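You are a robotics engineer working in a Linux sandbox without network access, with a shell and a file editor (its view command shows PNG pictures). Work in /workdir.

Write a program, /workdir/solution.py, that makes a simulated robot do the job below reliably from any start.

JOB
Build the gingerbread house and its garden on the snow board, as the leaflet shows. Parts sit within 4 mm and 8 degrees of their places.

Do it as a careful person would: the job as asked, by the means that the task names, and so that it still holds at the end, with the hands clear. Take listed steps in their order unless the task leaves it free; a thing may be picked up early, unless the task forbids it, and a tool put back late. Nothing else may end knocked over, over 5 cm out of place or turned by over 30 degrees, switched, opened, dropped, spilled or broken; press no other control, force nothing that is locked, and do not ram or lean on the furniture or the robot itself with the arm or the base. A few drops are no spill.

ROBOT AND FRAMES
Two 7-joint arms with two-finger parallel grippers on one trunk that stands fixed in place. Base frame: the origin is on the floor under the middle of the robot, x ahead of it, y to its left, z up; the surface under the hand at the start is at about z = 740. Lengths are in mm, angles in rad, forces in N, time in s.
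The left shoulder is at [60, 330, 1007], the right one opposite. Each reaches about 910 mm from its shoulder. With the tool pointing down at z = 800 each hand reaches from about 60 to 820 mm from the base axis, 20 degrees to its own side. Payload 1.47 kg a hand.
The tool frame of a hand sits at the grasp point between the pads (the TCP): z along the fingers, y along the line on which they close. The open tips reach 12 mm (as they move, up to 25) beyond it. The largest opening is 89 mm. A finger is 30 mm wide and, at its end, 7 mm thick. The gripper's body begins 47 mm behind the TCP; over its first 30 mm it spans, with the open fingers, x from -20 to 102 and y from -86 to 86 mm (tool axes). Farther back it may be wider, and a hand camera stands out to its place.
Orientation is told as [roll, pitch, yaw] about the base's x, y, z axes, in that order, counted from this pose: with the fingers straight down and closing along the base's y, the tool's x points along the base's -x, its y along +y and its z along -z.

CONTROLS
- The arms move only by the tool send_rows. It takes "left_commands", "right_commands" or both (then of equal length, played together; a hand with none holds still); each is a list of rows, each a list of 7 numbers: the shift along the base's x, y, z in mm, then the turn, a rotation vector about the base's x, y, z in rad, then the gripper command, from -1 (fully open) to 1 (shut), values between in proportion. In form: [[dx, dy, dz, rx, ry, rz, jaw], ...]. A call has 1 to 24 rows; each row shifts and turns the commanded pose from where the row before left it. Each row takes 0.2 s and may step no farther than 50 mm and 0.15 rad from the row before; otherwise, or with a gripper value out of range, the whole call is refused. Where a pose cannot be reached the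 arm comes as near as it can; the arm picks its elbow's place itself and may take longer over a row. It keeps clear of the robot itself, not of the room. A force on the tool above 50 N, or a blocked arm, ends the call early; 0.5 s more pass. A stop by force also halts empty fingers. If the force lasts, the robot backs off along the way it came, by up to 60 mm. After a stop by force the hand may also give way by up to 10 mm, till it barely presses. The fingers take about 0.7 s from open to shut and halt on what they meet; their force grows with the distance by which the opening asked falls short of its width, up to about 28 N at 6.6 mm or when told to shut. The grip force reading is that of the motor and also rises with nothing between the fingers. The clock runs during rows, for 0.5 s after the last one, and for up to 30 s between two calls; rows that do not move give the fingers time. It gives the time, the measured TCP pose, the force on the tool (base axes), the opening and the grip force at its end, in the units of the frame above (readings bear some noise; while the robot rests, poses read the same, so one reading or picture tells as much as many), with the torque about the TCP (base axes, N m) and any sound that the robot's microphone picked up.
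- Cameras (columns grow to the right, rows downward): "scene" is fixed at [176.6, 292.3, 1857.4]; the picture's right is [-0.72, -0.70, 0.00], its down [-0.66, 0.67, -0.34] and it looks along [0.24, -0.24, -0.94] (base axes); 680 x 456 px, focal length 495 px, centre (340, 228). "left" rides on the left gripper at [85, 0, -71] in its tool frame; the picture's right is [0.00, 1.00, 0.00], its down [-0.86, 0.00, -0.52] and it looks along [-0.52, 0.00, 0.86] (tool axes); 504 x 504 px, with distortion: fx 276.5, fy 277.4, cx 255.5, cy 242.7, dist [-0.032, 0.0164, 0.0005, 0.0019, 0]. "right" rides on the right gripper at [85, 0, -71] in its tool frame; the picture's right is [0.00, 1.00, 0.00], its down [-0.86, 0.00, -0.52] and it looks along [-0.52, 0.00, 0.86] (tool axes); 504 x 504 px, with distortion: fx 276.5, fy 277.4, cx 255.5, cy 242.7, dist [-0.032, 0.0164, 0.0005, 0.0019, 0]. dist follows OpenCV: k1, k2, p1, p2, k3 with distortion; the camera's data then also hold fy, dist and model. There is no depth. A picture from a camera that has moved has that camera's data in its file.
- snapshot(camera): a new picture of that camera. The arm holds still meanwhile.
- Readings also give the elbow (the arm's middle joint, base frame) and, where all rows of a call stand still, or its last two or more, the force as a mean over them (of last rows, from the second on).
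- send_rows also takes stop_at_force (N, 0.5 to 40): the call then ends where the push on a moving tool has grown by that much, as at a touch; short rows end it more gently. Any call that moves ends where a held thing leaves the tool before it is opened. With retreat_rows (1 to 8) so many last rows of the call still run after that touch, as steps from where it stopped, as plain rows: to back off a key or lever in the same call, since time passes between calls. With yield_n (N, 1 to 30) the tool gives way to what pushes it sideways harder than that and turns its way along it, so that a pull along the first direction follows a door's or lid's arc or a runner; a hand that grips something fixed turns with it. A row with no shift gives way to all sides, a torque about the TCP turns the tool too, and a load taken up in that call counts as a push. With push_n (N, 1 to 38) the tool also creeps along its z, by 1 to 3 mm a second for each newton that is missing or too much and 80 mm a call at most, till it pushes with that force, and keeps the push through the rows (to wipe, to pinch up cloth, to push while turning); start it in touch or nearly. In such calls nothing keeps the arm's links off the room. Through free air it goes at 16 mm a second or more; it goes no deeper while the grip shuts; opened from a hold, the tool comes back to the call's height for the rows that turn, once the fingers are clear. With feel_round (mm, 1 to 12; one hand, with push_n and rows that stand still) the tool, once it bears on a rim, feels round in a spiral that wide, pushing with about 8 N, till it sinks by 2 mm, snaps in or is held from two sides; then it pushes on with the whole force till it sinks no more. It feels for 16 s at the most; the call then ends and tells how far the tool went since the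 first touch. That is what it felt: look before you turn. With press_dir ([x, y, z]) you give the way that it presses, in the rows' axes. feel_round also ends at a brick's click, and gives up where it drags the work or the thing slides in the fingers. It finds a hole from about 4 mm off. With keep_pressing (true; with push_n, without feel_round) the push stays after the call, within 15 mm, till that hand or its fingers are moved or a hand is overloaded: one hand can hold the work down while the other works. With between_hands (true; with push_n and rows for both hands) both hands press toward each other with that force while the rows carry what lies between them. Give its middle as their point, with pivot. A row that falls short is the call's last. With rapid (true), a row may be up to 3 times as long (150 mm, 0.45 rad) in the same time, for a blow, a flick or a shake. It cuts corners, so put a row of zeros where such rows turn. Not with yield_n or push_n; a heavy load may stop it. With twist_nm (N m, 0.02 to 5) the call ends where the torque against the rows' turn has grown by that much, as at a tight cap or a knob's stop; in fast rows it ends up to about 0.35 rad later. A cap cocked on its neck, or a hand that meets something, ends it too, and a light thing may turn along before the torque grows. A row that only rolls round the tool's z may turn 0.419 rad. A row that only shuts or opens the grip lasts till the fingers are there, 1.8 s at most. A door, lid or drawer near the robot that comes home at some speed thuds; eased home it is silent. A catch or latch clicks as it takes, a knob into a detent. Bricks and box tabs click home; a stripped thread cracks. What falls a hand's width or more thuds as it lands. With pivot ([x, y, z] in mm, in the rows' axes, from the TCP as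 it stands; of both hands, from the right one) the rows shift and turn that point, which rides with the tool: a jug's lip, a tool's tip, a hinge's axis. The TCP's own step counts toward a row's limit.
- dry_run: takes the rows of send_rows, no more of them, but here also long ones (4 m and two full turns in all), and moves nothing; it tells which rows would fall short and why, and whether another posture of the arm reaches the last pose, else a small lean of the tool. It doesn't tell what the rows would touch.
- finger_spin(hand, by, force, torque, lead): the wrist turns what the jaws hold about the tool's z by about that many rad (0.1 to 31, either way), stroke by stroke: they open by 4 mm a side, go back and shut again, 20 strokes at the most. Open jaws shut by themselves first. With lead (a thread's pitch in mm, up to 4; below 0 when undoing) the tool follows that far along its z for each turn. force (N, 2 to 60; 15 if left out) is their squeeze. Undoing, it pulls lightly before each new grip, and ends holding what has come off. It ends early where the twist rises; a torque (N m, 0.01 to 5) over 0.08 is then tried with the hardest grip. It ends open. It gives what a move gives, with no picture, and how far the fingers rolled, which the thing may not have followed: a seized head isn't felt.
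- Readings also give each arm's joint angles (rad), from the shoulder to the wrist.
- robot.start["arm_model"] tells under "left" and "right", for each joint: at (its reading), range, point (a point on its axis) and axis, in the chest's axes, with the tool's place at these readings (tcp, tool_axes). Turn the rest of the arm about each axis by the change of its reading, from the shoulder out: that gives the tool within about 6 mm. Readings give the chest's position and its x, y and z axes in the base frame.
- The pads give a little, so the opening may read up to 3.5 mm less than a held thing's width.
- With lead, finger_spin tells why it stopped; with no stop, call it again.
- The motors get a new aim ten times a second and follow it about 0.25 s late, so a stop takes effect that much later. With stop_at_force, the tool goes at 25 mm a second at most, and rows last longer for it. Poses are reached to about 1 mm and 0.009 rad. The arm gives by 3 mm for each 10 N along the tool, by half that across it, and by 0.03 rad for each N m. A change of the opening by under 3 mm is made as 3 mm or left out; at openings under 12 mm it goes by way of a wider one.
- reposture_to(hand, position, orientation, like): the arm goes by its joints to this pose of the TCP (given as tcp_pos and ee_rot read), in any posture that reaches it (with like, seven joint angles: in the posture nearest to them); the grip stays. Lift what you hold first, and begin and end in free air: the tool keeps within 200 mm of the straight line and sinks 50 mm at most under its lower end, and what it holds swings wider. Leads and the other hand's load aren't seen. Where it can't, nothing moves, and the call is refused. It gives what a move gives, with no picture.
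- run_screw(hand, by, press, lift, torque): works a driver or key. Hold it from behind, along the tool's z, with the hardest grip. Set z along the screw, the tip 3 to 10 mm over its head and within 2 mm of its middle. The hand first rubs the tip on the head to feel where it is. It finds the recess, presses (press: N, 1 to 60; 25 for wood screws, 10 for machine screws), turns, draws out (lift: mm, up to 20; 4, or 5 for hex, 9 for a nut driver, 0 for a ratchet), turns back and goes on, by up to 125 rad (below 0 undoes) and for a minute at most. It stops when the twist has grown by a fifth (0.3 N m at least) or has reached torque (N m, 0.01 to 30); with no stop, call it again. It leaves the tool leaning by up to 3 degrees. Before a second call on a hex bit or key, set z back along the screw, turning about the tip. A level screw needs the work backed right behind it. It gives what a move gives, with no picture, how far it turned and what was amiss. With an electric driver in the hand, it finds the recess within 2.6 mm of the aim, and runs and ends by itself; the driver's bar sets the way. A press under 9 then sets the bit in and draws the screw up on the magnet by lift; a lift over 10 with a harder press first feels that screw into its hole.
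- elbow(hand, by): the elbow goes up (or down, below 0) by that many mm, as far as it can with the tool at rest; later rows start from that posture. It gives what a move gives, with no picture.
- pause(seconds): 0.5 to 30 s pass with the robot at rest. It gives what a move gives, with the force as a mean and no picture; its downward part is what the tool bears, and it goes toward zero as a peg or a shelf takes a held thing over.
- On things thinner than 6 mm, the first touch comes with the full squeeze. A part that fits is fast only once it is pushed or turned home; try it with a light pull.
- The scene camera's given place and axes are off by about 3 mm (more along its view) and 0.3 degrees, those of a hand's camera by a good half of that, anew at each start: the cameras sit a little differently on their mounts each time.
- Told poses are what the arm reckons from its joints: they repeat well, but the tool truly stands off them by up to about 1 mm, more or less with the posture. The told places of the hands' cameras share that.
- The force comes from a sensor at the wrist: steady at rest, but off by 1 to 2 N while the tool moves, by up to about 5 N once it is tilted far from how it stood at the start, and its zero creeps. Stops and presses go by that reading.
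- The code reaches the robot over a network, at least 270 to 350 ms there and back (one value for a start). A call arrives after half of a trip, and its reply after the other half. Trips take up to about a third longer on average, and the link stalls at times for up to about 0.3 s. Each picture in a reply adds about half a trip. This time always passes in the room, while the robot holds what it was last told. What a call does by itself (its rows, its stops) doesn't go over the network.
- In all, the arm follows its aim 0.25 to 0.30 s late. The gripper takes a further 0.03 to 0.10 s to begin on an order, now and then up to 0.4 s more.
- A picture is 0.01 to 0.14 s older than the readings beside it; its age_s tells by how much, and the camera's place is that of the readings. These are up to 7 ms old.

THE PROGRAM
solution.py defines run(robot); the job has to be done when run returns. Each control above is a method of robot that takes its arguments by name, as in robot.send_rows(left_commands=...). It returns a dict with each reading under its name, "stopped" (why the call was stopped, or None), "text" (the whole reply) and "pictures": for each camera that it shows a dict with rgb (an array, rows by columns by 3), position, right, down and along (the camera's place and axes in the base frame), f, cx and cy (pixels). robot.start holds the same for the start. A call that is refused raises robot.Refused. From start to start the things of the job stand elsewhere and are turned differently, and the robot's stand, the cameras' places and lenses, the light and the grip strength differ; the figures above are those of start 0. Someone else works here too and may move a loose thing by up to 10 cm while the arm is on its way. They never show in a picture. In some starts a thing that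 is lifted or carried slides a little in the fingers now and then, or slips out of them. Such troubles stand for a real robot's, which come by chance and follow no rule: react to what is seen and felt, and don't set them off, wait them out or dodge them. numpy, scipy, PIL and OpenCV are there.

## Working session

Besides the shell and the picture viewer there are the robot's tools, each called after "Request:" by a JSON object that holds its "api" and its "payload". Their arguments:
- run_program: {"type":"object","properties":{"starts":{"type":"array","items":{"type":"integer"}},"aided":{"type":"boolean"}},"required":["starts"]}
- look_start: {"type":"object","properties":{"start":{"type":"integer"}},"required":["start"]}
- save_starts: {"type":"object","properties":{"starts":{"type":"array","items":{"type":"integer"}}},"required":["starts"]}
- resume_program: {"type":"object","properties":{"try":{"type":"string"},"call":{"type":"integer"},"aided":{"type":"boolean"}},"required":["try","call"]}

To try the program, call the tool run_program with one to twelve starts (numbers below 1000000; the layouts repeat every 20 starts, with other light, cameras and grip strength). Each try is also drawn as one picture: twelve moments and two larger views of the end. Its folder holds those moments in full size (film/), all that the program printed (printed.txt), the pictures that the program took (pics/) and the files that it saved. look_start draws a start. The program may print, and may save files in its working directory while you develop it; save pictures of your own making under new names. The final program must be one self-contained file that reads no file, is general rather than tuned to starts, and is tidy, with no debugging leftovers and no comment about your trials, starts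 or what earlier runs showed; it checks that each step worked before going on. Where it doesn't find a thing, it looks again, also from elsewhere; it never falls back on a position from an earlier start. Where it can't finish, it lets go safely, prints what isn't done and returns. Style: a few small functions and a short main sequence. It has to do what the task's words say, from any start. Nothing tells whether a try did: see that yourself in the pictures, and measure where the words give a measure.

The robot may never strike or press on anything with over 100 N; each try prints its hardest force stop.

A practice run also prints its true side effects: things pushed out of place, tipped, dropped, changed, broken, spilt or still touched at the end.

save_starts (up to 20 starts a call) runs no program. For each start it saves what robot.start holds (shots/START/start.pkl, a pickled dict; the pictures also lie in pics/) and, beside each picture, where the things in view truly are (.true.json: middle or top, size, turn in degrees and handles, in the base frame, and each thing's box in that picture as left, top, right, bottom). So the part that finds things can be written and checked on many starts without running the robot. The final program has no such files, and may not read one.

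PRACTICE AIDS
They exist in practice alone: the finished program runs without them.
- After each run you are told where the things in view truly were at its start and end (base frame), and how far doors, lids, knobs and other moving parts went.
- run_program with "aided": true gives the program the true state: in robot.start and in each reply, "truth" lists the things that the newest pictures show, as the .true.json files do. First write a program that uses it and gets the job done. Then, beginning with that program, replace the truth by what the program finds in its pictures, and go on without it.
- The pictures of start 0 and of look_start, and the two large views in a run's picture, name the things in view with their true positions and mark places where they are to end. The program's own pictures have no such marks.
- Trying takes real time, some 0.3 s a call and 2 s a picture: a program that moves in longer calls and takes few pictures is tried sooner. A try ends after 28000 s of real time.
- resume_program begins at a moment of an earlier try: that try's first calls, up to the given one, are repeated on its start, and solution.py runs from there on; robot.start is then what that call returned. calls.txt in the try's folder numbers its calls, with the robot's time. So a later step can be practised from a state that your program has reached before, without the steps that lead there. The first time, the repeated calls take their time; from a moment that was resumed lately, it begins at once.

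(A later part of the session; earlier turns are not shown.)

```bash
cd /workdir && cat src/e_job.py
```

```text
# ---------------------------------------------------------------- finding things

ALIKE = [{"chocolate", "ginger"}, {"wood", "baked", "yellow", "not gold"}, {"white", "snow", "striped"}, {"green"},
         {"red", "pink", "rosy", "striped"}, {"printed", "ginger"}, {"printed", "wood", "baked"}]
HOVER = 70


class Scene:
    """Where the things are, as far as the pictures have shown."""

    def __init__(self):
        self.board = Thing("snow board", [BOARD, BOARD_SIDES], at(z=BOARD_Z))
        racks = [Thing("wall rack", [WALL_RACK], at(z=RACK_Z)), Thing("garden rack", [GARDEN_RACK], at(z=RACK_Z))]
        self.leaflet = Thing("leaflet", [LEAFLET], at(z=TABLE_Z), printed=DRAWINGS,
                             blue=[(x, -12, 0) for x in range(-220, 221, 10)])
        self.parts = parts_in_order(*racks)
        self.bases, self.table = [self.board, *racks], False
        self.things = [*self.bases, self.leaflet, *self.parts]

    def known(self, but=None):
        return [t for t in self.things if t is not but and (t.base if isinstance(t.base, Thing) else t).found]

    def group(self, thing):
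        """A thing, and if it is a rack, what stands in it."""
        return [thing, *(p for p in self.parts if p.base is thing is not self.board)]

    def outlines(self, view, thing):
        """A thing's outlines, without what the hand and other parts hide or may be taken for."""
        def in_front(other):
            rays = carry(other.pose, other.solids[0].inside) - view.pose[:3, 3]
            lengths, ray = np.linalg.norm(rays, axis=1), thing.middle - view.pose[:3, 3]
            return lengths[np.argmax(rays @ ray / lengths)] < np.linalg.norm(ray)

        parts = [t for t in self.known(but=thing) if isinstance(t, Part) and (
            not isinstance(thing, Part) or in_front(t) or t.solids[0].colour == thing.solids[0].colour)]
        hidden = view.hidden_by([view.hand, *((s, t.pose) for t in parts for s in t.solids)])
        floor = BOARD_Z + 1 if isinstance(thing, Part) and thing.base else 0.0
        return [outline(view, solid, thing.pose, hidden, floor) for solid in thing.solids]

    def trial(self, views, thing, pose, slack, rounds=1):
        """Fits a thing near a pose; gives the share of its outline that shows, and the better pose."""
        before, held = thing.local, isinstance(thing.base, Arm)
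        for _ in range(rounds):
            thing.put(pose, thing.base)
            frame = thing.base.pose @ at(z=15) if held else level(pose, pose[2, 3])
            outlines = [o for view in views for t in self.group(thing) for o in self.outlines(view, t)]
            motion, share = fit(outlines, frame, slack, squash=0.03 * held)
            pose = motion @ pose
        thing.local = before
        return share, pose

    def confirm(self, view, thing, slack, least=0.45, variants=(at(),)):
        """Measures a thing near where it should be, or near variants of that; tells whether the picture shows it."""
        share, pose = best(self.trial([view], thing, thing.pose @ variant, slack) for variant in variants)
        log(f"   fit {thing.name} d {vec(inv(thing.pose) @ pose)} share {share:.2f} n {fit.total}", error(thing, pose) if isinstance(thing, Part) else "")  # DEV
        record(view, thing, pose)  # DEV
        if share > least:
            thing.put(pose, thing.base)
        return share > least

    def check_hold(self, view, part):
        """Measures how a roof panel hangs in the hand; the other parts are guided by touch."""
        if part.solids[0] is ROOF:
            for drops in ((0, 5, 10), (0,)):
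                self.confirm(view, part, IN_HAND, variants=[at(z=-drop) for drop in drops])

    def check_foot(self, view, part, seat):
        """Measures where the foot of a part that can swing in the fingers stands; gives how far it was off.

        A little of that is no swing for a lollipop, but comes of where its ball sits between the pads.
        """
        rim, foot = seat.world(seat.rim), part.pose @ seat.tip
        reach = 12 if seat.misses else 3
        shifts = np.mgrid[0:1, -reach:reach:0.2, 0:1] if seat.side else np.mgrid[-20:20:0.2, -5:5:0.2, 0:1]
        shifts, hidden = shifts.reshape(3, -1).T @ rim[:3, :3].T, view.hidden_by([(OPENINGS, self.board.pose)])
        shift, clarity = foot_shift(view, part.solids[-1], part.pose, foot, shifts, hidden)
        log(f"   foot {(rim[:3, :3].T @ shift).round(1)} {clarity:.2f}")  # DEV
        uv = foot_shift.uv  # DEV
        if not seat.side:
            shift = shift - foot_shift(view, HOLE, rim, rim, shifts[np.linalg.norm(shifts, axis=1) < 5], 0 * hidden)[0]
            log(f"   less hole {(rim[:3, :3].T @ shift).round(1)}")  # DEV
            uv = np.r_[uv, foot_shift.uv]  # DEV
        record(view, part, part.pose, uv)  # DEV
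        if clarity < 0.2:
            return 0.0 if seat.side else np.inf
        lever = (part.pose @ part.grip.tool @ at(z=fingertip(part.grip.width)))[2, 3] - foot[2, 3] + 18
        swing = shift if seat.side else shift * (1 - 1.5 / max(np.linalg.norm(shift), 1.5))
        turn = from_vector(np.r_[foot[:3, 3] + shift, np.cross(swing, [0, 0, 1 / lever])])
        part.put(turn @ at(*-foot[:3, 3]) @ part.pose, part.base)
        return np.linalg.norm(shift)

    def marks(self, thing, plan):
        """Points by colour of a thing, of the bright parts that stand in it, and of the table around it."""
        marks = {}
        for t in [t for t in self.group(thing) if t is thing or t.solids[0] is not DOOR]:
            for colour, points in [(t.solids[0].colour, t.solids[0].inside), *t.signs.items()]:
                marks.setdefault(colour, []).extend(carry(t.pose, points))
        margin = carry(thing.pose, thing.points)[:, None, :2] + circle(8 if any(thing.sway) else 14, sides=8)
        ring = cv2.convexHull(np.float32(margin.reshape(-1, 2)))[:, 0]
        marks.setdefault("blue", Solid("blue", slab([ring], TABLE_Z + 6, TABLE_Z + 6), spacing=1).points)
        return {colour: carry(inv(plan), np.random.default_rng(0).permutation(points)[:70]) for colour, points in marks.items()}

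    def chances(self, view, thing, colours):
        """Where a view shows edges and these colours, other than on known things; those may stand in for the blue table."""
        known, hand, maps = self.known(but=thing), view.hidden_by([view.hand]), {}
        bodies = sorted(((s, t.pose) for t in known for s in t.solids), key=lambda body: carry(body[1], body[0].middle)[2])
        topmost = np.max([0 * hand, *(rank * binary_fill_holes(view.cover([body])) for rank, body in enumerate(bodies, 1))], 0)
        for colour in reversed(colours):
            ranks = [rank for rank, (s, _) in enumerate(bodies, 1) if s is LEAFLET or any({colour, s.colour} <= kind for kind in ALIKE)]
            alike, faint = widened(np.isin(topmost, ranks)), (0.55 if all(thing.sway) else 0.25) * view.maps[colour]
            maps[colour] = np.where(alike > 0, view.maps.get("surely " + colour, faint), view.maps[colour])
        maps["blue"] = np.maximum(view.maps["blue"], widened(topmost > 0) * (0.9 - view.maps[colour] * (1 - alike)))
        drawn = hand.copy()
        for t in known:
            for u, v in view.project(carry(t.pose, t.points)).clip(-9, 999).round().astype(int):
                cv2.circle(drawn, (u, v), 2, 1.0, -1)
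        maps = {colour: np.where(hand > 0, np.float32(0.1), m) for colour, m in maps.items()}
        return maps | {"edges": edge_map(view.rgb) * (1 - 0.8 * drawn[..., None])}

    def find(self, views, thing, near, radius, seats=()):
        """Searches pictures for a thing that is loose or in one of the seats; tells whether it was found.

        Board and racks are rather shifted than turned.
        """
        steady, before, thing.found = thing.found and not isinstance(thing, Part), thing.local, False
        dump_find(self, views, thing, near, radius)  # DEV
        start = thing.local = thing.lying if any(thing.sway) else before
        plan = at(*carry(start, thing.points).mean(0))
        body = np.hstack([solid.edges for solid in thing.solids])[:, ::1 + len(thing.points) // 150] @ start[:3, :3].T
        body[0], marks = body[0] + (start - plan)[:3, 3], self.marks(thing, plan)
        seats = [(base, local) for base, local in seats if base]
        search = Search(views, [self.chances(view, thing, marks) for view in views], marks, plan[2, 3],
                        body, relief(self.known(but=thing)), thing.sway)

        def judge(local, doubt, base=None):
            thing.base, thing.local = base, local
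            slack = IN_SLOT if base else thing.slack
            pose = self.trial(views, thing, thing.pose, slack, rounds=2)[1]
            shares = np.array([self.trial([view], thing, pose, np.minimum(slack, ROUGH))[:1] for view in views])
            place = place_of(pose @ inv(start) @ plan)[None]
            doubt *= (1.15 if slack is TUMBLED else 1) * (2 if steady and apart(before, pose)[1] > 45 else 1)
            doubt *= 1 + bool(seats) * 0.5 * np.hypot(*(place[0, :2] - near)) / radius
            score = search.pooled(place, search.likeness(place) ** 2 * shares * search.sharpness(place))[0] / doubt
            log(f"   find {thing.name} {base and base.name} {vec(pose)} like {search.likeness(place)[:, 0].round(2)} sharp {search.sharpness(place)[:, 0].round(2)} shares {shares[:, 0].round(2)} -> {score:.2f}", error(thing, pose) if isinstance(thing, Part) else "", level=2)  # DEV
            return score, pose, base

        thing.found = True
        hints = [place_of(base.pose @ local @ at(-pitch / 4, 0, abs(pitch) / 4, roll, pitch) @ inv(start) @ plan)
                 for base, local in seats if all(thing.sway) for roll in (-20, 0, 20) for pitch in (-70, -45, -20, 0, 20, 45, 70)]
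        places = search.run(near, radius, hints)
        results = [judge(at(*place) @ inv(plan) @ start, doubt) for place, doubt in places]
        thing.local = best(results)[1]
        turns = [at(*thing.middle) @ at(yaw=yaw) @ at(*-thing.middle) @ thing.pose for yaw in (90, 180, 270)]
        results += [judge(turn, 1.0) for turn in (turns if thing.slack is LOOSE else turns[1:2])]
        results += [judge(local, 0.75, base) for base, local in seats]
        score, pose, base = best(results)
        thing.found = score > 0.16
        thing.put(*((pose, base) if thing.found else (before, None)))
        log(f"   found {thing.name} {base and base.name} {vec(pose)} {score:.2f}", error(thing, pose) if isinstance(thing, Part) else "")  # DEV
        return thing.found

    def allot_roofs(self):
        """Gives each roof panel the side of the house that is nearer to it."""
        first, second = (part for part in self.parts if part.solids[0] is ROOF)
        if (first.middle[1] > second.middle[1]) != (self.board.pose[1, 0] < 0):
            first.goals, second.goals = second.goals, first.goals

    def is_built(self, part):
        """Whether a part is at its goal, and has not merely fallen there."""
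        gaps = [(np.linalg.norm(carry(goal, part.solids[0].middle) - carry(part.local, part.solids[0].middle)),
                 apart(goal, part.local)[1]) for goal in part.goals]
        return part.base is self.board and not part.under_way and any(gap < 5.5 and angle < 8 for gap, angle in gaps)

    def obstacles(self, part):
        """The relief of the other things, with a wall at the table's edge."""
        return np.where(self.table, relief(self.known(but=part)), np.float32(100))

    def room(self, part, height):
        """For each cell of a relief, how far it is from what stands higher than this over the table."""
        return 2 * cv2.distanceTransform(np.uint8(self.obstacles(part) < height), cv2.DIST_L2, 5)

    def shoves(self, part):
        """Ways for the fingertips to push a part, each with its drawback, which is low if it gets free or topples.

        A roof panel is not to fall on its knob.
        """
        points, heights = carry(part.pose, part.points), self.obstacles(part)
        low, tall = (self.room(part, points[:, 2].min() - TABLE_Z + height) for height in (6, 50))
        crowded, up = np.exp(-low / 20) + np.exp(-tall / 60), (part.pose @ inv(part.lying))[:3, 2]
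        for yaw, length in product(range(0, 360, 15), (45, 110)):
            line = at(*part.middle[:2], yaw=yaw)
            x, y, z = carry(inv(line), points).T
            start, top, tipping = x[np.abs(y) < 12].min() - 24, z[np.abs(y) < 12].max(), up @ line[:3, 0]
            way = np.linspace(0, length, 12)[:, None] * line[:3, 0]
            floor = TABLE_Z + 2.5 + sample(heights, cells(carry(line, [start + 15, 0, 0]) + way)).max()
            drawback = 40 * (sample(low, cells(points + way[:, None])) < 3).mean() + length / 100
            drawback += 6 * sample(crowded, cells(points + way[-1])).mean()
            if floor < top + 2:
                yield (drawback + (3 * tipping if part.solids[0] is ROOF else -1.5 * abs(tipping)),
                       [line @ at(start + s, 0, max(floor, top - 15)) for s in np.linspace(0, length + 15, 4)])

    def free_spots(self, part):
        """A few places on the table, near to a part, with room to lay it down."""
        spots, chosen = np.mgrid[300:641:20, -440:441:20].reshape(2, -1).T, []
        merit = np.minimum(sample(self.room(part, 1), cells(spots)), np.ptp(part.points, axis=0).max() / 2 + 60)
        merit -= np.hypot(*(spots - part.middle[:2]).T) / 30
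        for _ in range(3):
            chosen.append(spots[merit.argmax()])
            merit[np.hypot(*(spots - chosen[-1]).T) < 110] = -np.inf
        return chosen

    def clearance(self, tool, width, way, but):
        """The least gap between a hand and the things around it, at a pose and on its way up from there."""
        boxes = hand_boxes(width)
        corners = carry(tool, boxes[:, CORNERS])
        heights = (corners[..., 2] - TABLE_Z - sample(relief(self.bases), cells(corners))).min(1)
        if heights.min() < -1:
            return 0.0
        points = np.vstack([carry(t.pose, np.r_[s.points[::2], s.inside[::2]]) for t in self.known(but) for s in t.solids])
        points = points[(np.linalg.norm(points - tool[:3, 3], axis=1) < 330) & (points[:, 2] > corners[..., 2].min() + 1.2)]
        points = np.vstack([carry(inv(way(tool, height)), points) for height in (0, 25, 50)])
        outside = np.maximum(boxes[:, None, :3] - points, points - boxes[:, None, 3:])
        return np.linalg.norm(outside.clip(0), axis=2).min(initial=heights[4:].min() - 10)


def best(results):
    return max(results, key=lambda result: result[0])


# ---------------------------------------------------------------- building

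class Builder:
    """Carries the parts to the board."""

    def __init__(self, robot):
        self.arms, self.scene = [Arm(robot, "left"), Arm(robot, "right")], Scene()
        self.turns, self.setbacks, self.tries = cycle([30, 150, 270, 70, 190, 310, 110, 230, 350]), Counter(), 0

    def use(self, arm):
        for other in self.arms:
< truncated lines 243-313 >
...sures a loose thing from where the hand is, searching for it if need be; gives the view if it stayed."""
        expected, view, scene = thing.pose, arm.look(), self.scene
        if isinstance(thing, Part):
            seen = scene.confirm(view, thing, thing.slack, 0.35 if all(thing.sway) else 0.45 if any(thing.sway) else 0.65)
        else:
            seen = scene.confirm(view, thing, CLOSE, 0.7) or scene.confirm(view, thing, LOOSE)
        if not seen and any(thing.sway):
            raise Failure("it is not in its place")
        if seen or scene.find([view], thing, thing.middle[:2], 130):
            return view if max(apart(expected, thing.pose)) < 15 else None
        self.survey()
        if not thing.found:
            raise Failure(f"the {thing.name} is not to be seen")

    def shove(self, part):
        """Pushes a part that cannot be taken as it is, with the shut fingers."""
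        touches, self.tries = [Grip(0, 0, at(yaw=yaw)) for yaw in (0, 90, 180, 270)], 0
        options = [(drawback + self.cost(arm, part, touch, *way, opening=0), arm, way[0] @ touch.tool, way[-1] @ touch.tool)
                   for drawback, way in self.scene.shoves(part) for arm in self.arms for touch in touches]
        cost, arm, start, end = min(options, key=lambda option: option[0], default=[np.inf] * 4)
        log("   shove", f"{cost:.2f}", *([arm.side, vec(start), vec(end)] if cost < np.inf else []))  # DEV
        if cost < np.inf:
            self.use(arm)
            arm.set_width(0)
            arm.travel(lifted(start, HOVER))
            if not arm.feel(start, force=3):
                arm.feel(end, step=2.5, force=3)
            log("   shoved", vec(arm.pose), arm.force())  # DEV
            arm.move(lifted(arm.pose, HOVER))
        part.lose()

    def approach(self, arm, part, grip):
        """Brings a hand over a part; tells whether the part is seen where the hand expects it."""
        self.use(arm)
        arm.set_width(grip.opening)
        arm.travel(lifted(part.pose @ grip.tool, HOVER))
        view, leans = self.locate(arm, part.base or part), (0, -6, 6) if grip.width < 10 else [0]
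        if view and part.base and not self.scene.confirm(view, part, IN_SLOT, 0.35, [at(roll=lean) for lean in leans]):
            raise Failure("it is not in its place")
        return bool(view)

    def pick(self, arm, part, grip):
        tool = part.pose @ grip.tool
        arm.feel(withdrawn(tool, 45), step=10, force=5)
        if arm.feel(withdrawn(tool, 3), force=3):
            raise Failure("the fingers met something on the way down")
        arm.move(tool)
        if not arm.grip(grip.width, grip.force):
            raise Failure("the fingers missed it")
        if part.solids[0] is CANE:
            self.scene.things.append(Thing("candy stick's rest", [CANE_REST], level(part.pose, RACK_Z)))
            self.scene.things[-1].found = True
        part.base, part.local, part.grip, part.under_way, self.tries = arm, inv(grip.tool), grip, True, 0
        arm.move(lifted(arm.pose, 16), step=4)
        arm_drop(part)  # DEV

    def press(self, arm, part, pose, **options):
        """Moves a held part toward a pose, till it bears with a force that its grip can take."""
        options = {"step": part.grip.force / 9, "force": 1 + part.grip.force / 4.5} | options
        arm.feel(pose @ inv(part.local), **options)
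        if not arm.holds:
            raise Failure("it slipped out of the fingers")

    def touch(self, arm, part, seat, aim, depth):
        """Lowers a part gently till it stands, and gives its offset.  A stop above the rim is tried again."""
        for _ in range(3):
            before = seat.offset(part.pose)[2]
            self.press(arm, part, seat.pose(*aim, -depth), step=0.45, force=1.5, yield_n=1.2)
            offset = seat.offset(part.pose)
            log(f"   touch {aim} at {offset.round(1)} F {arm.force()}")  # DEV
            if offset[2] < 1 or before - offset[2] < 0.7:
                break
        return offset

    def back_off(self, arm, part, seat, height):
        arm.move(seat.shifted(arm.pose, 0, 0, height - seat.offset(part.pose)[2]), step=5)

    def hover(self, arm, part, seat):
        """Carries a part over its seat; tells whether the seat's base is seen there."""
        arm.travel(lifted(seat.pose() @ inv(part.local), HOVER))
        view = self.locate(arm, seat.base)
        log(f"   hand {part.name} pinch {arm.pinch} width {arm.width}", error(part))  # DEV
        if view:
            self.scene.check_hold(view, part)
            arm_drop(part, "drop2", [1, 2])  # DEV
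            arm.move(lifted(seat.pose() @ inv(part.local), 35))
        return bool(view)

    def gauge(self, arm, part, seat):
        """Sets a part down beside its hole, to learn where its foot is; tells whether the base has stayed."""
        self.press(arm, part, seat.pose(*seat.beside, 16), step=4, force=2)
        height, view = self.touch(arm, part, seat, seat.beside, 8)[2], arm.look()
        stayed = self.scene.confirm(view, seat.base, CLOSE)
        log(f"   gauge {seat.offset(part.pose).round(1)}", error(part))  # DEV
        part.put(lifted(part.pose, -seat.offset(part.pose)[2]), arm)
        swing = self.scene.check_foot(view, part, seat) if part.grip.width > 10 and seat.base is self.scene.board else 0
        if stayed and (height < -6 or swing > 10):
            raise Failure("it hangs askew in the fingers")
        return stayed

    def find_hole(self, arm, part, seat):
        """Dips a part's tip where the hole is likeliest, till it sinks in."""
        for _ in range(8):
            aim = seat.next_aim()
            arm.move(lifted(arm.pose, 3.5), seat.pose(*aim, 2.5) @ inv(part.local), step=4)
            x, y, z = self.touch(arm, part, seat, aim, 5)
            if z < -2.5:
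                return True
            part.put(lifted(part.pose, -np.clip(z, -0.4, 0.4)), arm)
            seat.misses.append((x, y, 0.85))
        return False

    def right_up(self, arm, part, seat):
        """Slides a plate's corner to the end of the slot, and turns the plate upright about it."""
        self.press(arm, part, seat.shifted(part.pose, 7.5 * seat.side, 0, 0.4), step=0.6, force=2.5)
        log(f"   slide {seat.offset(part.pose).round(1)} F {arm.force()}")  # DEV
        edge = at(*carry(part.pose @ seat.tip, [0, 0, 4]), yaw=heading(seat.base.pose))
        self.press(arm, part, edge @ at(z=-4) @ inv(seat.tip), step=1.2, yield_n=1.2)
        log(f"   upright {vec(inv(seat.world(seat.goal)) @ part.pose)} F {arm.force()}")  # DEV

    def push_home(self, arm, part, seat):
        """Pushes a part down, giving way to what guides it; tells whether it came to its goal."""
        short = seat.offset(part.pose)[2] + seat.depth
        for _ in range(3):
            self.press(arm, part, seat.shifted(part.pose, 0, 0, -short - 5), yield_n=1.2)
            before, short = short, seat.offset(part.pose)[2] + seat.depth
            log(f"   push {vec(inv(seat.world(seat.goal)) @ part.pose)} F {arm.force()}")  # DEV
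            if short < 1.5 or before - short < 1:
                break
        return short < max(4, 0.3 * seat.depth)

    def slot_in(self, arm, part, seat):
        if not (self.gauge(arm, part, seat) and self.find_hole(arm, part, seat)):
            return False
        if seat.side:
            self.right_up(arm, part, seat)
        return self.push_home(arm, part, seat)

    def lower_in(self, arm, part, seat):
        """Lowers a part onto those that guide it, and tries beside that where it stands on a rim."""
        self.press(arm, part, seat.pose(0, 0, 12), step=3, force=2)
        view = arm.look()
        if not self.scene.confirm(view, seat.base, CLOSE):
            return False
        self.scene.check_hold(view, part)
        for _ in range(8):
            aim, height = seat.next_aim(), seat.offset(part.pose)[2]
            self.press(arm, part, seat.pose(*aim, height), step=0.6, force=2)
            if height > 0:
                self.touch(arm, part, seat, aim, 1)
            log(f"   aim {aim} at {seat.offset(part.pose).round(1)}", error(part))  # DEV
            if self.push_home(arm, part, seat):
                return True
            seat.misses.append((*aim, 0.85))
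            self.back_off(arm, part, seat, seat.offset(part.pose)[2] + 3)
        return False

    def release(self, arm, part, base):
        part.put(part.pose, base)
        part.under_way = False
        arm.set_width(arm.width + 9)
        arm.move(arm.pose @ at(z=-30) if part.solids[0] is ROOF else lifted(arm.pose, 30), step=10)
        arm.move(lifted(arm.pose, 40))

    def set_down(self, arm, part, seat):
        """Lays a held part on the table, or fits it into its seat."""
        if seat.base is None:
            arm.travel(lifted(seat.goal @ inv(part.local), 40))
            self.press(arm, part, lifted(seat.goal, 12), step=4, force=2)
            self.press(arm, part, lifted(seat.goal, -3), step=0.8, force=2)
            return self.release(arm, part, None)
        for _ in range(4):
            if self.hover(arm, part, seat):
                if (self.slot_in if seat.in_hole else self.lower_in)(arm, part, seat):
                    return self.release(arm, part, seat.base)
                self.back_off(arm, part, seat, 14)
                seat.misses = [(x, y, 0.7 * certainty) for x, y, certainty in seat.misses]
        raise Failure("it does not go in")

    def table_seats(self, part, stance):
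        stance = at(*-carry(stance, part.solids[0].middle)[:2]) @ stance
        return [Seat(part, None, at(*spot, yaw=yaw) @ stance)
                for spot in self.scene.free_spots(part) for yaw in range(0, 360, 45)]

    def put_back(self, arm, part, source):
        """Frees the hand of a part: into the slot that it came from, or else onto a free place of the table."""
        with suppress(OutOfReach):
            arm.move(lifted(arm.pose, 15), step=5)
        seats = [source] if source.base else self.table_seats(part, part.lying)
        cost, seat = min(((self.cost(arm, part, part.grip, *seat.poses()), seat) for seat in seats), key=lambda o: o[0])
        if cost < np.inf:
            self.set_down(arm, part, seat)

    def transfer(self, part, grips, seats):
        """Takes a part to one of the seats, unless it turns out to have been moved or has to be pushed free first."""
        cost, arm, grip, seat = self.plan(part, part.pose, grips, seats)
        if arm is None: log("   NO GRIP", arm)  # DEV
        if test_drag(part): self.tries = 9  # DEV
        self.tries += 1
        if part.base is None and self.tries > (1 if arm is None else 3):
            return self.shove(part)
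        if arm is None:
            part.under_way = False
            raise Failure("no grip reaches both its place and its goal")
        log(f"  plan {part.name}: {arm.side} cost {cost:.2f} grip {grips.index(grip)} goal {vec(seat.goal)}")  # DEV
        try:
            if self.approach(arm, part, grip):
                source = Seat(part, part.base, part.local)
                self.pick(arm, part, grip)
                self.set_down(arm, part, seat)
                self.check(arm, part, seat)
        except Failure as trouble:
            log("   FAIL transfer", trouble, arm.pinch, arm.width)  # DEV
            self.setbacks[arm, grip] += 0.7
            if part.base is arm and arm.holds:
                self.put_back(arm, part, source)
            raise

    def check(self, arm, part, seat):
        """Looks whether a part has stayed where it was put."""
        part.local = seat.goal
        if seat.base:
            view = arm.look()
            self.scene.confirm(view, seat.base, CLOSE)
            if not self.scene.confirm(view, part, ON_BOARD, 0.3):
                part.lose()

    def stages(self, part):
        """Grips and seats for a part: first its goal, then places that are ever further from that."""
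        grips, board = part.grips + part.turning_grips, self.scene.board
        yield part.grips, [Seat(part, board, goal) for goal in part.goals]
        if part.solids[0] in SPANS:
            steady = [grip for grip in grips if grip.width < 10 or part.solids[0] is not GABLE]
            yield steady, self.table_seats(part, at(z=TABLE_Z))
            yield part.grips, [Seat(part, board, stand) for stand in part.stands]
        yield grips, self.table_seats(part, part.lying)

    def next_stage(self, part):
        """The best stage that a part can be brought to, with those of its seats from which it goes on well."""
        later = []
        for grips, seats in self.stages(part):
            if later:
                costs = [min(self.plan(part, seat.world(seat.goal), *stage)[0] for stage in later) for seat in seats]
                seats = [seat for seat, cost in zip(seats, costs) if cost < min(costs) + 1]
            if self.plan(part, part.pose, grips, seats)[0] < (np.inf if part.base else 5.5):
                break
            later.append((grips, seats[::1 + len(seats) // 12]))
        return grips, seats

    def build(self, part):
        """Builds a part in, beginning anew after a mishap; tells whether it is at its goal."""
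        for _ in range(20):
            log(f"== {part.name}")  # DEV
            if STATE["t"] > config(self).get("cap", 1700): return False  # DEV
            try:
                if not self.in_sight(part):
                    return False
                if not self.scene.is_built(part):
                    self.transfer(part, *self.next_stage(part))
            except Failure as trouble:
                print(f"Trouble with the {part.name}: {trouble}")
                log("   FAIL", trouble, error(part))  # DEV
                self.let_go(part)
            if self.scene.is_built(part):
                return True
        return False

    def let_go(self, part):
        """Sets a part down right where it is, if a hand still holds it, and takes the hands up."""
        for arm in self.arms:
            with suppress(Failure):
                if part.base is arm and arm.holds:
                    arm.feel(lifted(arm.pose, TABLE_Z - arm.pose[2, 3]), step=3)
            with suppress(Failure):
                if arm.pose[2, 3] < 1000:
                    arm.set_width(arm.width + 9)
                    arm.feel(lifted(arm.pose, 70), force=10)
        part.lose()


def run(robot):
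    robot = Logged(robot)  # DEV
    builder = Builder(robot)
    with suppress(Failure):
        builder.survey()
    builder.scene.allot_roofs()
    parts = builder.scene.parts
    for index, part in enumerate(parts):
        if not wanted(builder, index): continue  # DEV
        if not builder.build(part):
            print("Not built in:", ", ".join(left.name for left in parts[index:]))
            if give_up(builder, part): continue  # DEV
            break
    for arm in builder.arms:
        with suppress(Failure):
            arm.park()
    finish(robot, builder)  # DEV
```

```bash
cd /workdir && sed -n 240,316p src/e_job.py
```

```text
    def use(self, arm):
        for other in self.arms:
            if other is not arm:
                other.park()

    def overview(self, arm, pose):
        self.use(arm)
        if all(part.base is not arm for part in self.scene.parts):
            arm.set_width(89)
        arm.travel(pose @ DOWN)
        return arm.look()

    def survey(self):
        """Finds what is missing on the table, from further places if need be."""
        for x, y in ((375, 170), (500, 330), (300, 100)):
            views = [self.overview(arm, at(x, y * arm.sign, 1180, yaw=12 * arm.sign)) for arm in self.arms[::-1]]
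            self.scene.table |= table_in(views)
            for thing in self.scene.things:
                if not thing.found:
                    self.scene.find(views, thing, (520, 0), 650)
            if all(thing.found for thing in self.scene.things):
                break

    def look_around(self, part):
        """Searches for a part from three sides of where it was last, open ones first; tells whether it was found."""
        spot, scene = part.middle[:2], self.scene
        part.lose()
        arm, heights, aim = self.arms[int(spot[1] < 0)], relief(scene.known()), np.array([[*spot, BOARD_Z + 15]])
        poses = [arm.viewpoint(spot, next(self.turns)) for _ in range(5)]
        poses.sort(key=lambda pose: not unblocked(heights, aim, (pose @ DOWN @ arm.mount)[:3, 3])[0])
        views = [self.overview(arm, pose) for pose in poses[:3]]
        for base in scene.bases:
            if np.hypot(*(base.middle[:2] - spot)) < 200:
                if not any(scene.confirm(view, base, LOOSE) for view in views) and base is scene.board:
                    scene.find(views, base, base.middle[:2], 150)
        return scene.find(views, part, spot, 250, [(scene.board, part.goals[0]), part.home])

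    def recover(self, part):
        """Searches for a part that is not where it should be; tells whether it was found."""
        for _ in range(2):
            if self.look_around(part):
                return True
            self.survey()
        return self.look_around(part)

    def in_sight(self, part):
        """Searches for the board and a part, unless their places are known; tells whether they now are."""
        if not self.scene.board.found:
            self.survey()
        return self.scene.board.found and ((part.base or part).found or self.recover(part))

    def cost(self, arm, part, grip, *poses, opening=8, way=lifted):
        """How awkward it is to have a part in this grip at these poses, to open further there, and to come from above."""
        tools = [pose @ grip.tool for pose in poses]
        if tools[0][2, 2] > -0.45:
            return np.inf
        strain = arm.posture(tools[0])[1] + arm.posture(lifted(tools[-1], HOVER))[1]
        gap = min(self.scene.clearance(tool, grip.width + opening, way, part) for tool in tools) if strain < np.inf else 0
        return strain + np.exp(-gap / 3) if gap > 1 else np.inf

    def plan(self, part, source, grips, seats):
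        """The cost, arm, grip and seat that suit both ends of a part's way best."""
        options = [(np.inf, None, None, None)]
        for arm in self.arms:
            for grip in grips:
                taking = self.cost(arm, part, grip, source, opening=14, way=withdrawn)
                taking += grip.drawback + self.setbacks[arm, grip]
                if taking < min(option[0] for option in options):
                    options += [(taking + self.cost(arm, part, grip, *seat.poses()), arm, grip, seat) for seat in seats]
        return min(options, key=lambda option: option[0])

    def locate(self, arm, thing):
        """Measures a loose thing from where the hand is, searching for it if need be; gives the view if it stayed."""
        expected, view, scene = thing.pose, arm.look(), self.scene
        if isinstance(thing, Part):
            seen = scene.confirm(view, thing, thing.slack, 0.35 if all(thing.sway) else 0.45 if any(thing.sway) else 0.65)
```

```bash
cd /workdir && cat src/d_things.py
```

```text
# ---------------------------------------------------------------- the things of the job

# How far a thing may be from its known pose: mm along and degrees about three axes.
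LOOSE, TUMBLED, CLOSE = [8, 8, 0.6, 0.2, 0.2, 5], [5, 5, 3, 4, 4, 5], [1.5, 1.5, 0.6, 0.2, 0.2, 0.6]
IN_SLOT, ON_BOARD, IN_HAND = [1, 0.7, 0.5, 1.5, 0.5, 0.5], [1.5, 2, 2, 3, 0.7, 3], [3, 0.1, 3, 1, 6, 2]
ROUGH = [3, 3, 1, 0.5, 0.5, 1]


# Where a plate can be held by its rim: first a span for the pads' corners, then some for their whole width.
SPANS = {GABLE: [(73, at(z=92)), (73, at(z=102))],
         WALL: [(60, at(x, z=30, pitch=90)) for x in (0, 0, -24, 24)],
         DOOR: [(32, at(z=35)), (32, at(z=36)), (32, at(z=20)), (60, at(z=30, pitch=90))],
         LOWER_TREE: [(45, at(z=32)), (45, at(z=36)), (57.6, at(z=16)), (55, at(z=27.5, pitch=90))],
         UPPER_TREE: [(31, at(z=39.5)), (45, at(z=26)), (57.6, at(z=10)), (68, at(z=34, pitch=90))],
         FENCE: [(64, at(z=31)), (64, at(z=20)), (44, at(z=22, pitch=90))]}


class Thing:
    """A thing with its pose relative to its base: the board, a rack, an arm, or None for the table.

    signs holds, by colour, further points of it that help to tell it from other things.
    """

    def __init__(self, name, solids, local, base=None, **signs):
        self.name, self.solids, self.local, self.base, self.signs = name, solids, local, base, signs
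        self.found, self.sway = base is not None, (0, 0)
        self.points = np.vstack([solid.points for solid in solids])

    @property
    def pose(self):
        return self.local if self.base is None else self.base.pose @ self.local

    @property
    def middle(self):
        return carry(self.pose, self.solids[0].middle)

    @property
    def slack(self):
        return LOOSE

    def put(self, pose, base):
        self.base, self.local = base, pose if base is None else inv(base.pose) @ pose


class Part(Thing):
    """A thing to be built in.

    It may stand at any of goals on the board.  Unless that is in a slot or hole of the board, it
    goes in against its own z, by depth, if it is within play.  lying is its pose on the table, and
    freedom tells whether it can come to lie rolled and pitched.  grips can build it in, or at least stand
    it up at one of stands; turning_grips can only put it down anew.
    """

    def __init__(self, name, solids, local, base, goals, lying, grips, turning_grips=(),
                 depth=0, play=(2.5, 2.5), freedom=(1, 1), **signs):
        super().__init__(name, solids, local, base, **signs)
        self.goals, self.lying, self.depth, self.play, self.freedom = goals, lying, depth, play, freedom
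        self.grips, self.turning_grips = grips, list(turning_grips)
        self.home, self.stands, self.grip, self.under_way = (base, local), [], None, False

    @property
    def slack(self):
        return TUMBLED if self.sway[0] and self.pose[2, :3] @ self.lying[2, :3] < 0.999 else LOOSE

    def lose(self):
        """Forgets all but where it was last."""
        self.put(at(*self.middle[:2]) @ self.lying, None)
        self.found, self.sway = False, self.freedom


class Grip:
    """A way to hold a part: the opening, the force, the fingertips' pose in its frame, and how much less it is liked."""

    def __init__(self, width, force, tips, drawback=0.0):
        self.width, self.force, self.drawback = width, force, drawback
        self.tool = tips @ DOWN @ at(z=-fingertip(width))
        self.opening = max(28, width + 14)


class Seat:
    """A part's goal on a base, and the way into it.  Offsets count from the rim, where the part's tip enters.

    A plate goes into a slot with one corner ahead, a little inside of the slot's end on that side.
    """

    def __init__(self, part, base, goal):
        points = carry(goal, part.points)
        bottom = points[:, 2].min()
        self.base, self.goal, self.in_hole, self.misses = base, goal, base is not None and bottom < -5, []
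        self.depth, self.play, self.side, self.lean = part.depth, part.play, 0, at()
        end = goal if part.depth else level(goal, goal[2, 3])
        self.doubt = 2 + 1.5 * np.array(part.play)
        if self.in_hole:
            foot = points[points[:, 2] < bottom + 3]
            (x, y, _), half = (foot.min(0) + foot.max(0)) / 2, np.ptp(foot[:, 0]) / 2
            self.depth = -bottom
            if half < 5:
                self.play, self.doubt, end = (0.7, 0.7), (3.5, 2.2), level(goal, bottom)
                self.beside = 0, -np.copysign(11, goal[1, 1])
            else:
                self.play, self.doubt, self.beside, self.side = (20, 0.6), (30, 2.8), (0, -8), 1 if x > -1 else -1
                self.lean = at(x=-3.5 * self.side, pitch=self.side * np.degrees(3 / half))
                end = at(x + self.side * half, y, bottom)
        self.tip, self.rim = inv(goal) @ end, end @ at(z=self.depth)

    def next_aim(self):
        """The likeliest offset of the opening, given where it was missed and how surely."""
        spots = np.mgrid[-8:8.1:0.25, -8:8.1:0.25].transpose(1, 2, 0)
        chance = (1 + ((spots / self.doubt) ** 2).sum(2)) ** -3

        def hits(aim):
            return np.exp(-(((spots - aim) / self.play) ** 4).sum(2))

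        for *miss, certainty in self.misses:
            chance *= 1 - certainty * hits(miss)
        return spots.reshape(-1, 2)[cv2.filter2D(chance, -1, hits(0), borderType=cv2.BORDER_CONSTANT).argmax()]

    def world(self, pose):
        return pose if self.base is None else self.base.pose @ pose

    def poses(self):
        """Where the hand needs room for this seat.  On the table the fingertips may arrive before the part."""
        return [self.world(self.goal), self.pose()] if self.base else [lifted(self.goal, 4)]

    def pose(self, x=0.0, y=0.0, z=0.0):
        return self.world(self.rim @ at(x, y, z) @ self.lean @ inv(self.tip))

    def offset(self, pose):
        return (inv(self.world(self.rim)) @ pose @ self.tip)[:3, 3] - self.lean[:3, 3]

    def shifted(self, pose, *shift):
        rim = self.world(self.rim)
        return rim @ at(*shift) @ inv(rim) @ pose


def face_grips(height):
    return [Grip(6, 18, at(z=height, pitch=lean, yaw=yaw), abs(lean) / 100)
            for yaw in (0, 180) for lean in (0, -20, 20, -32, 32, -45, 45, -60, 60)]


def edge_grips(width, force, out, leans):
    return [Grip(width, force, at(0, side * out * np.sign(lean), 17.5 + 15.7 * np.sin(np.radians(abs(lean))),
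                                  pitch=lean, yaw=90 * side), 0.3 * rank)
            for side in (-1, 1) for rank, lean in enumerate(leans)]


def corner_grips(width, force, spot, inset, yaws, leans, drawback=1.5):
    """Grips on a lying part, at a spot of it that lies inset from the pads' lowest corner."""
    return [Grip(width, force, spot @ at(pitch=lean, yaw=yaw) @ at(x=(inset - 15.7) * np.sign(lean), z=-inset),
                 drawback + abs(lean - leans[0]) / 50 + abs(np.sin(np.radians(yaw)))) for yaw in yaws for lean in leans]


def rim_grips(force, spans, yaws, leans):
    """Grips across a plate that does not stand, from either face; a span is a width and the place of its middle."""
    return [grip for width, spot in spans for face in both_ways(at()) for inset in (2.1, 6)
            for grip in corner_grips(width, force, face @ spot @ at(pitch=-90, yaw=-90), inset, yaws, leans, 2.6 - inset / 10)]


def both_ways(pose):
    return [pose, pose @ at(yaw=180)]


def parts_in_order(wall_rack, garden_rack):
    """The parts as the leaflet lists them; the board's x points right and its y to the back."""
    def racked(name, solid, rack, x, y, goal, grips, depth=0):
        force, (narrow, *wide) = min(16, grips[0].force), SPANS[solid]
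        turning = rim_grips(force, [narrow], (0, 180), (35, -35)) + rim_grips(force, wide, (0, 180), [0])
        part = Part(name, [solid], at(x, y, -11), rack, both_ways(goal), at(z=TABLE_Z + 3, roll=90),
                    grips + rim_grips(force, [narrow], [0], (52, 44)), turning + face_grips(28) * (solid is DOOR), depth)
        if solid is WALL:
            part.stands = [at(x, -82, 50, yaw=yaw) @ at(30, pitch=-90) for x in (-85, 85) for yaw in (0, 180)]
        return part

    def roof(side):
        goal = at(0, 23, 122.5, yaw=90 * side) @ at(roll=45) @ at(y=-47.5)
        grips = [Grip(18, 6.5, at(0, 4.5, 8.5, yaw=yaw), yaw % 180 / 60) for yaw in (0, 90, 180, 270)]
        turning = corner_grips(18, 6.5, at(0, 4.5, 17), 6, (0, 90, 180, 270), (35, -35))
        return Part("roof panel", [ROOF, KNOB], at(z=TABLE_Z), None, [goal], at(z=TABLE_Z), grips, turning,
                    depth=12, play=(1.2, 2.5), pink=KNOB.inside)

    def lollipop(colour, x):
        lying, hold = at(z=TABLE_Z + 11, pitch=78), (22, 17, at(pitch=-78), 6.6)
        part = Part(colour + " lollipop", [ball(colour), STICK], lying, None,
                    [at(x, -80, 32, yaw=yaw) for yaw in range(0, 360, 15)], lying, corner_grips(*hold, [0], (52, 43)),
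                    corner_grips(*hold, (0, 25, -25, 180, 155, 205), (0, 20, -20)), freedom=(0, 1), white=STICK.inside)
        part.lose()
        return part

    rolls = [at(roll=roll, yaw=yaw) for roll in (0, 10, -10, 20, -20) for yaw in (0, 180)]
    return [
        *(racked("gable", GABLE, wall_rack, 0, y, at(0, row, -12), face_grips(98)) for y, row in ((57, 68), (19, -22))),
        *(racked("side wall", WALL, wall_rack, 0, y, at(x, 23, 0, yaw=90), face_grips(34), 73)
          for y, x in ((-19, 43), (-57, -43))),
        racked("door", DOOR, garden_rack, -55, -20, at(0, -35, -12), edge_grips(32, 20, 8.5, (-25, -32, 40))),
        roof(-1), roof(1),
        Part("candy stick", [CANE], at(z=758), None, [at(0, 23, 131, yaw=90) @ turn for turn in rolls], at(z=TABLE_Z + 6),
             [Grip(12, 11, turn @ at(z=-3.5), abs(turn[2, 1])) for turn in rolls],
             [Grip(12, 11, turn @ at(35, z=-3.5), 1.5) for turn in both_ways(at())], freedom=(0, 1), rosy=CANE.inside),
        *(racked("lower tree", LOWER_TREE, garden_rack, 50, y, at(x, -22, -12), face_grips(26))
          for x, y in ((-113, -60), (113, -20))),
        *(racked("upper tree", UPPER_TREE, garden_rack, 50, y, at(x, -22, 1, yaw=90), face_grips(46), 42)
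          for x, y in ((-113, 20), (113, 60))),
        *(racked("fence", FENCE, garden_rack, -55, y, at(x, -82, -12), edge_grips(64, 13, 0, (0, -8, -15, 35)))
          for x, y in ((-85, 20), (85, 60))),
        lollipop("red", -27), lollipop("yellow", 27)]
```

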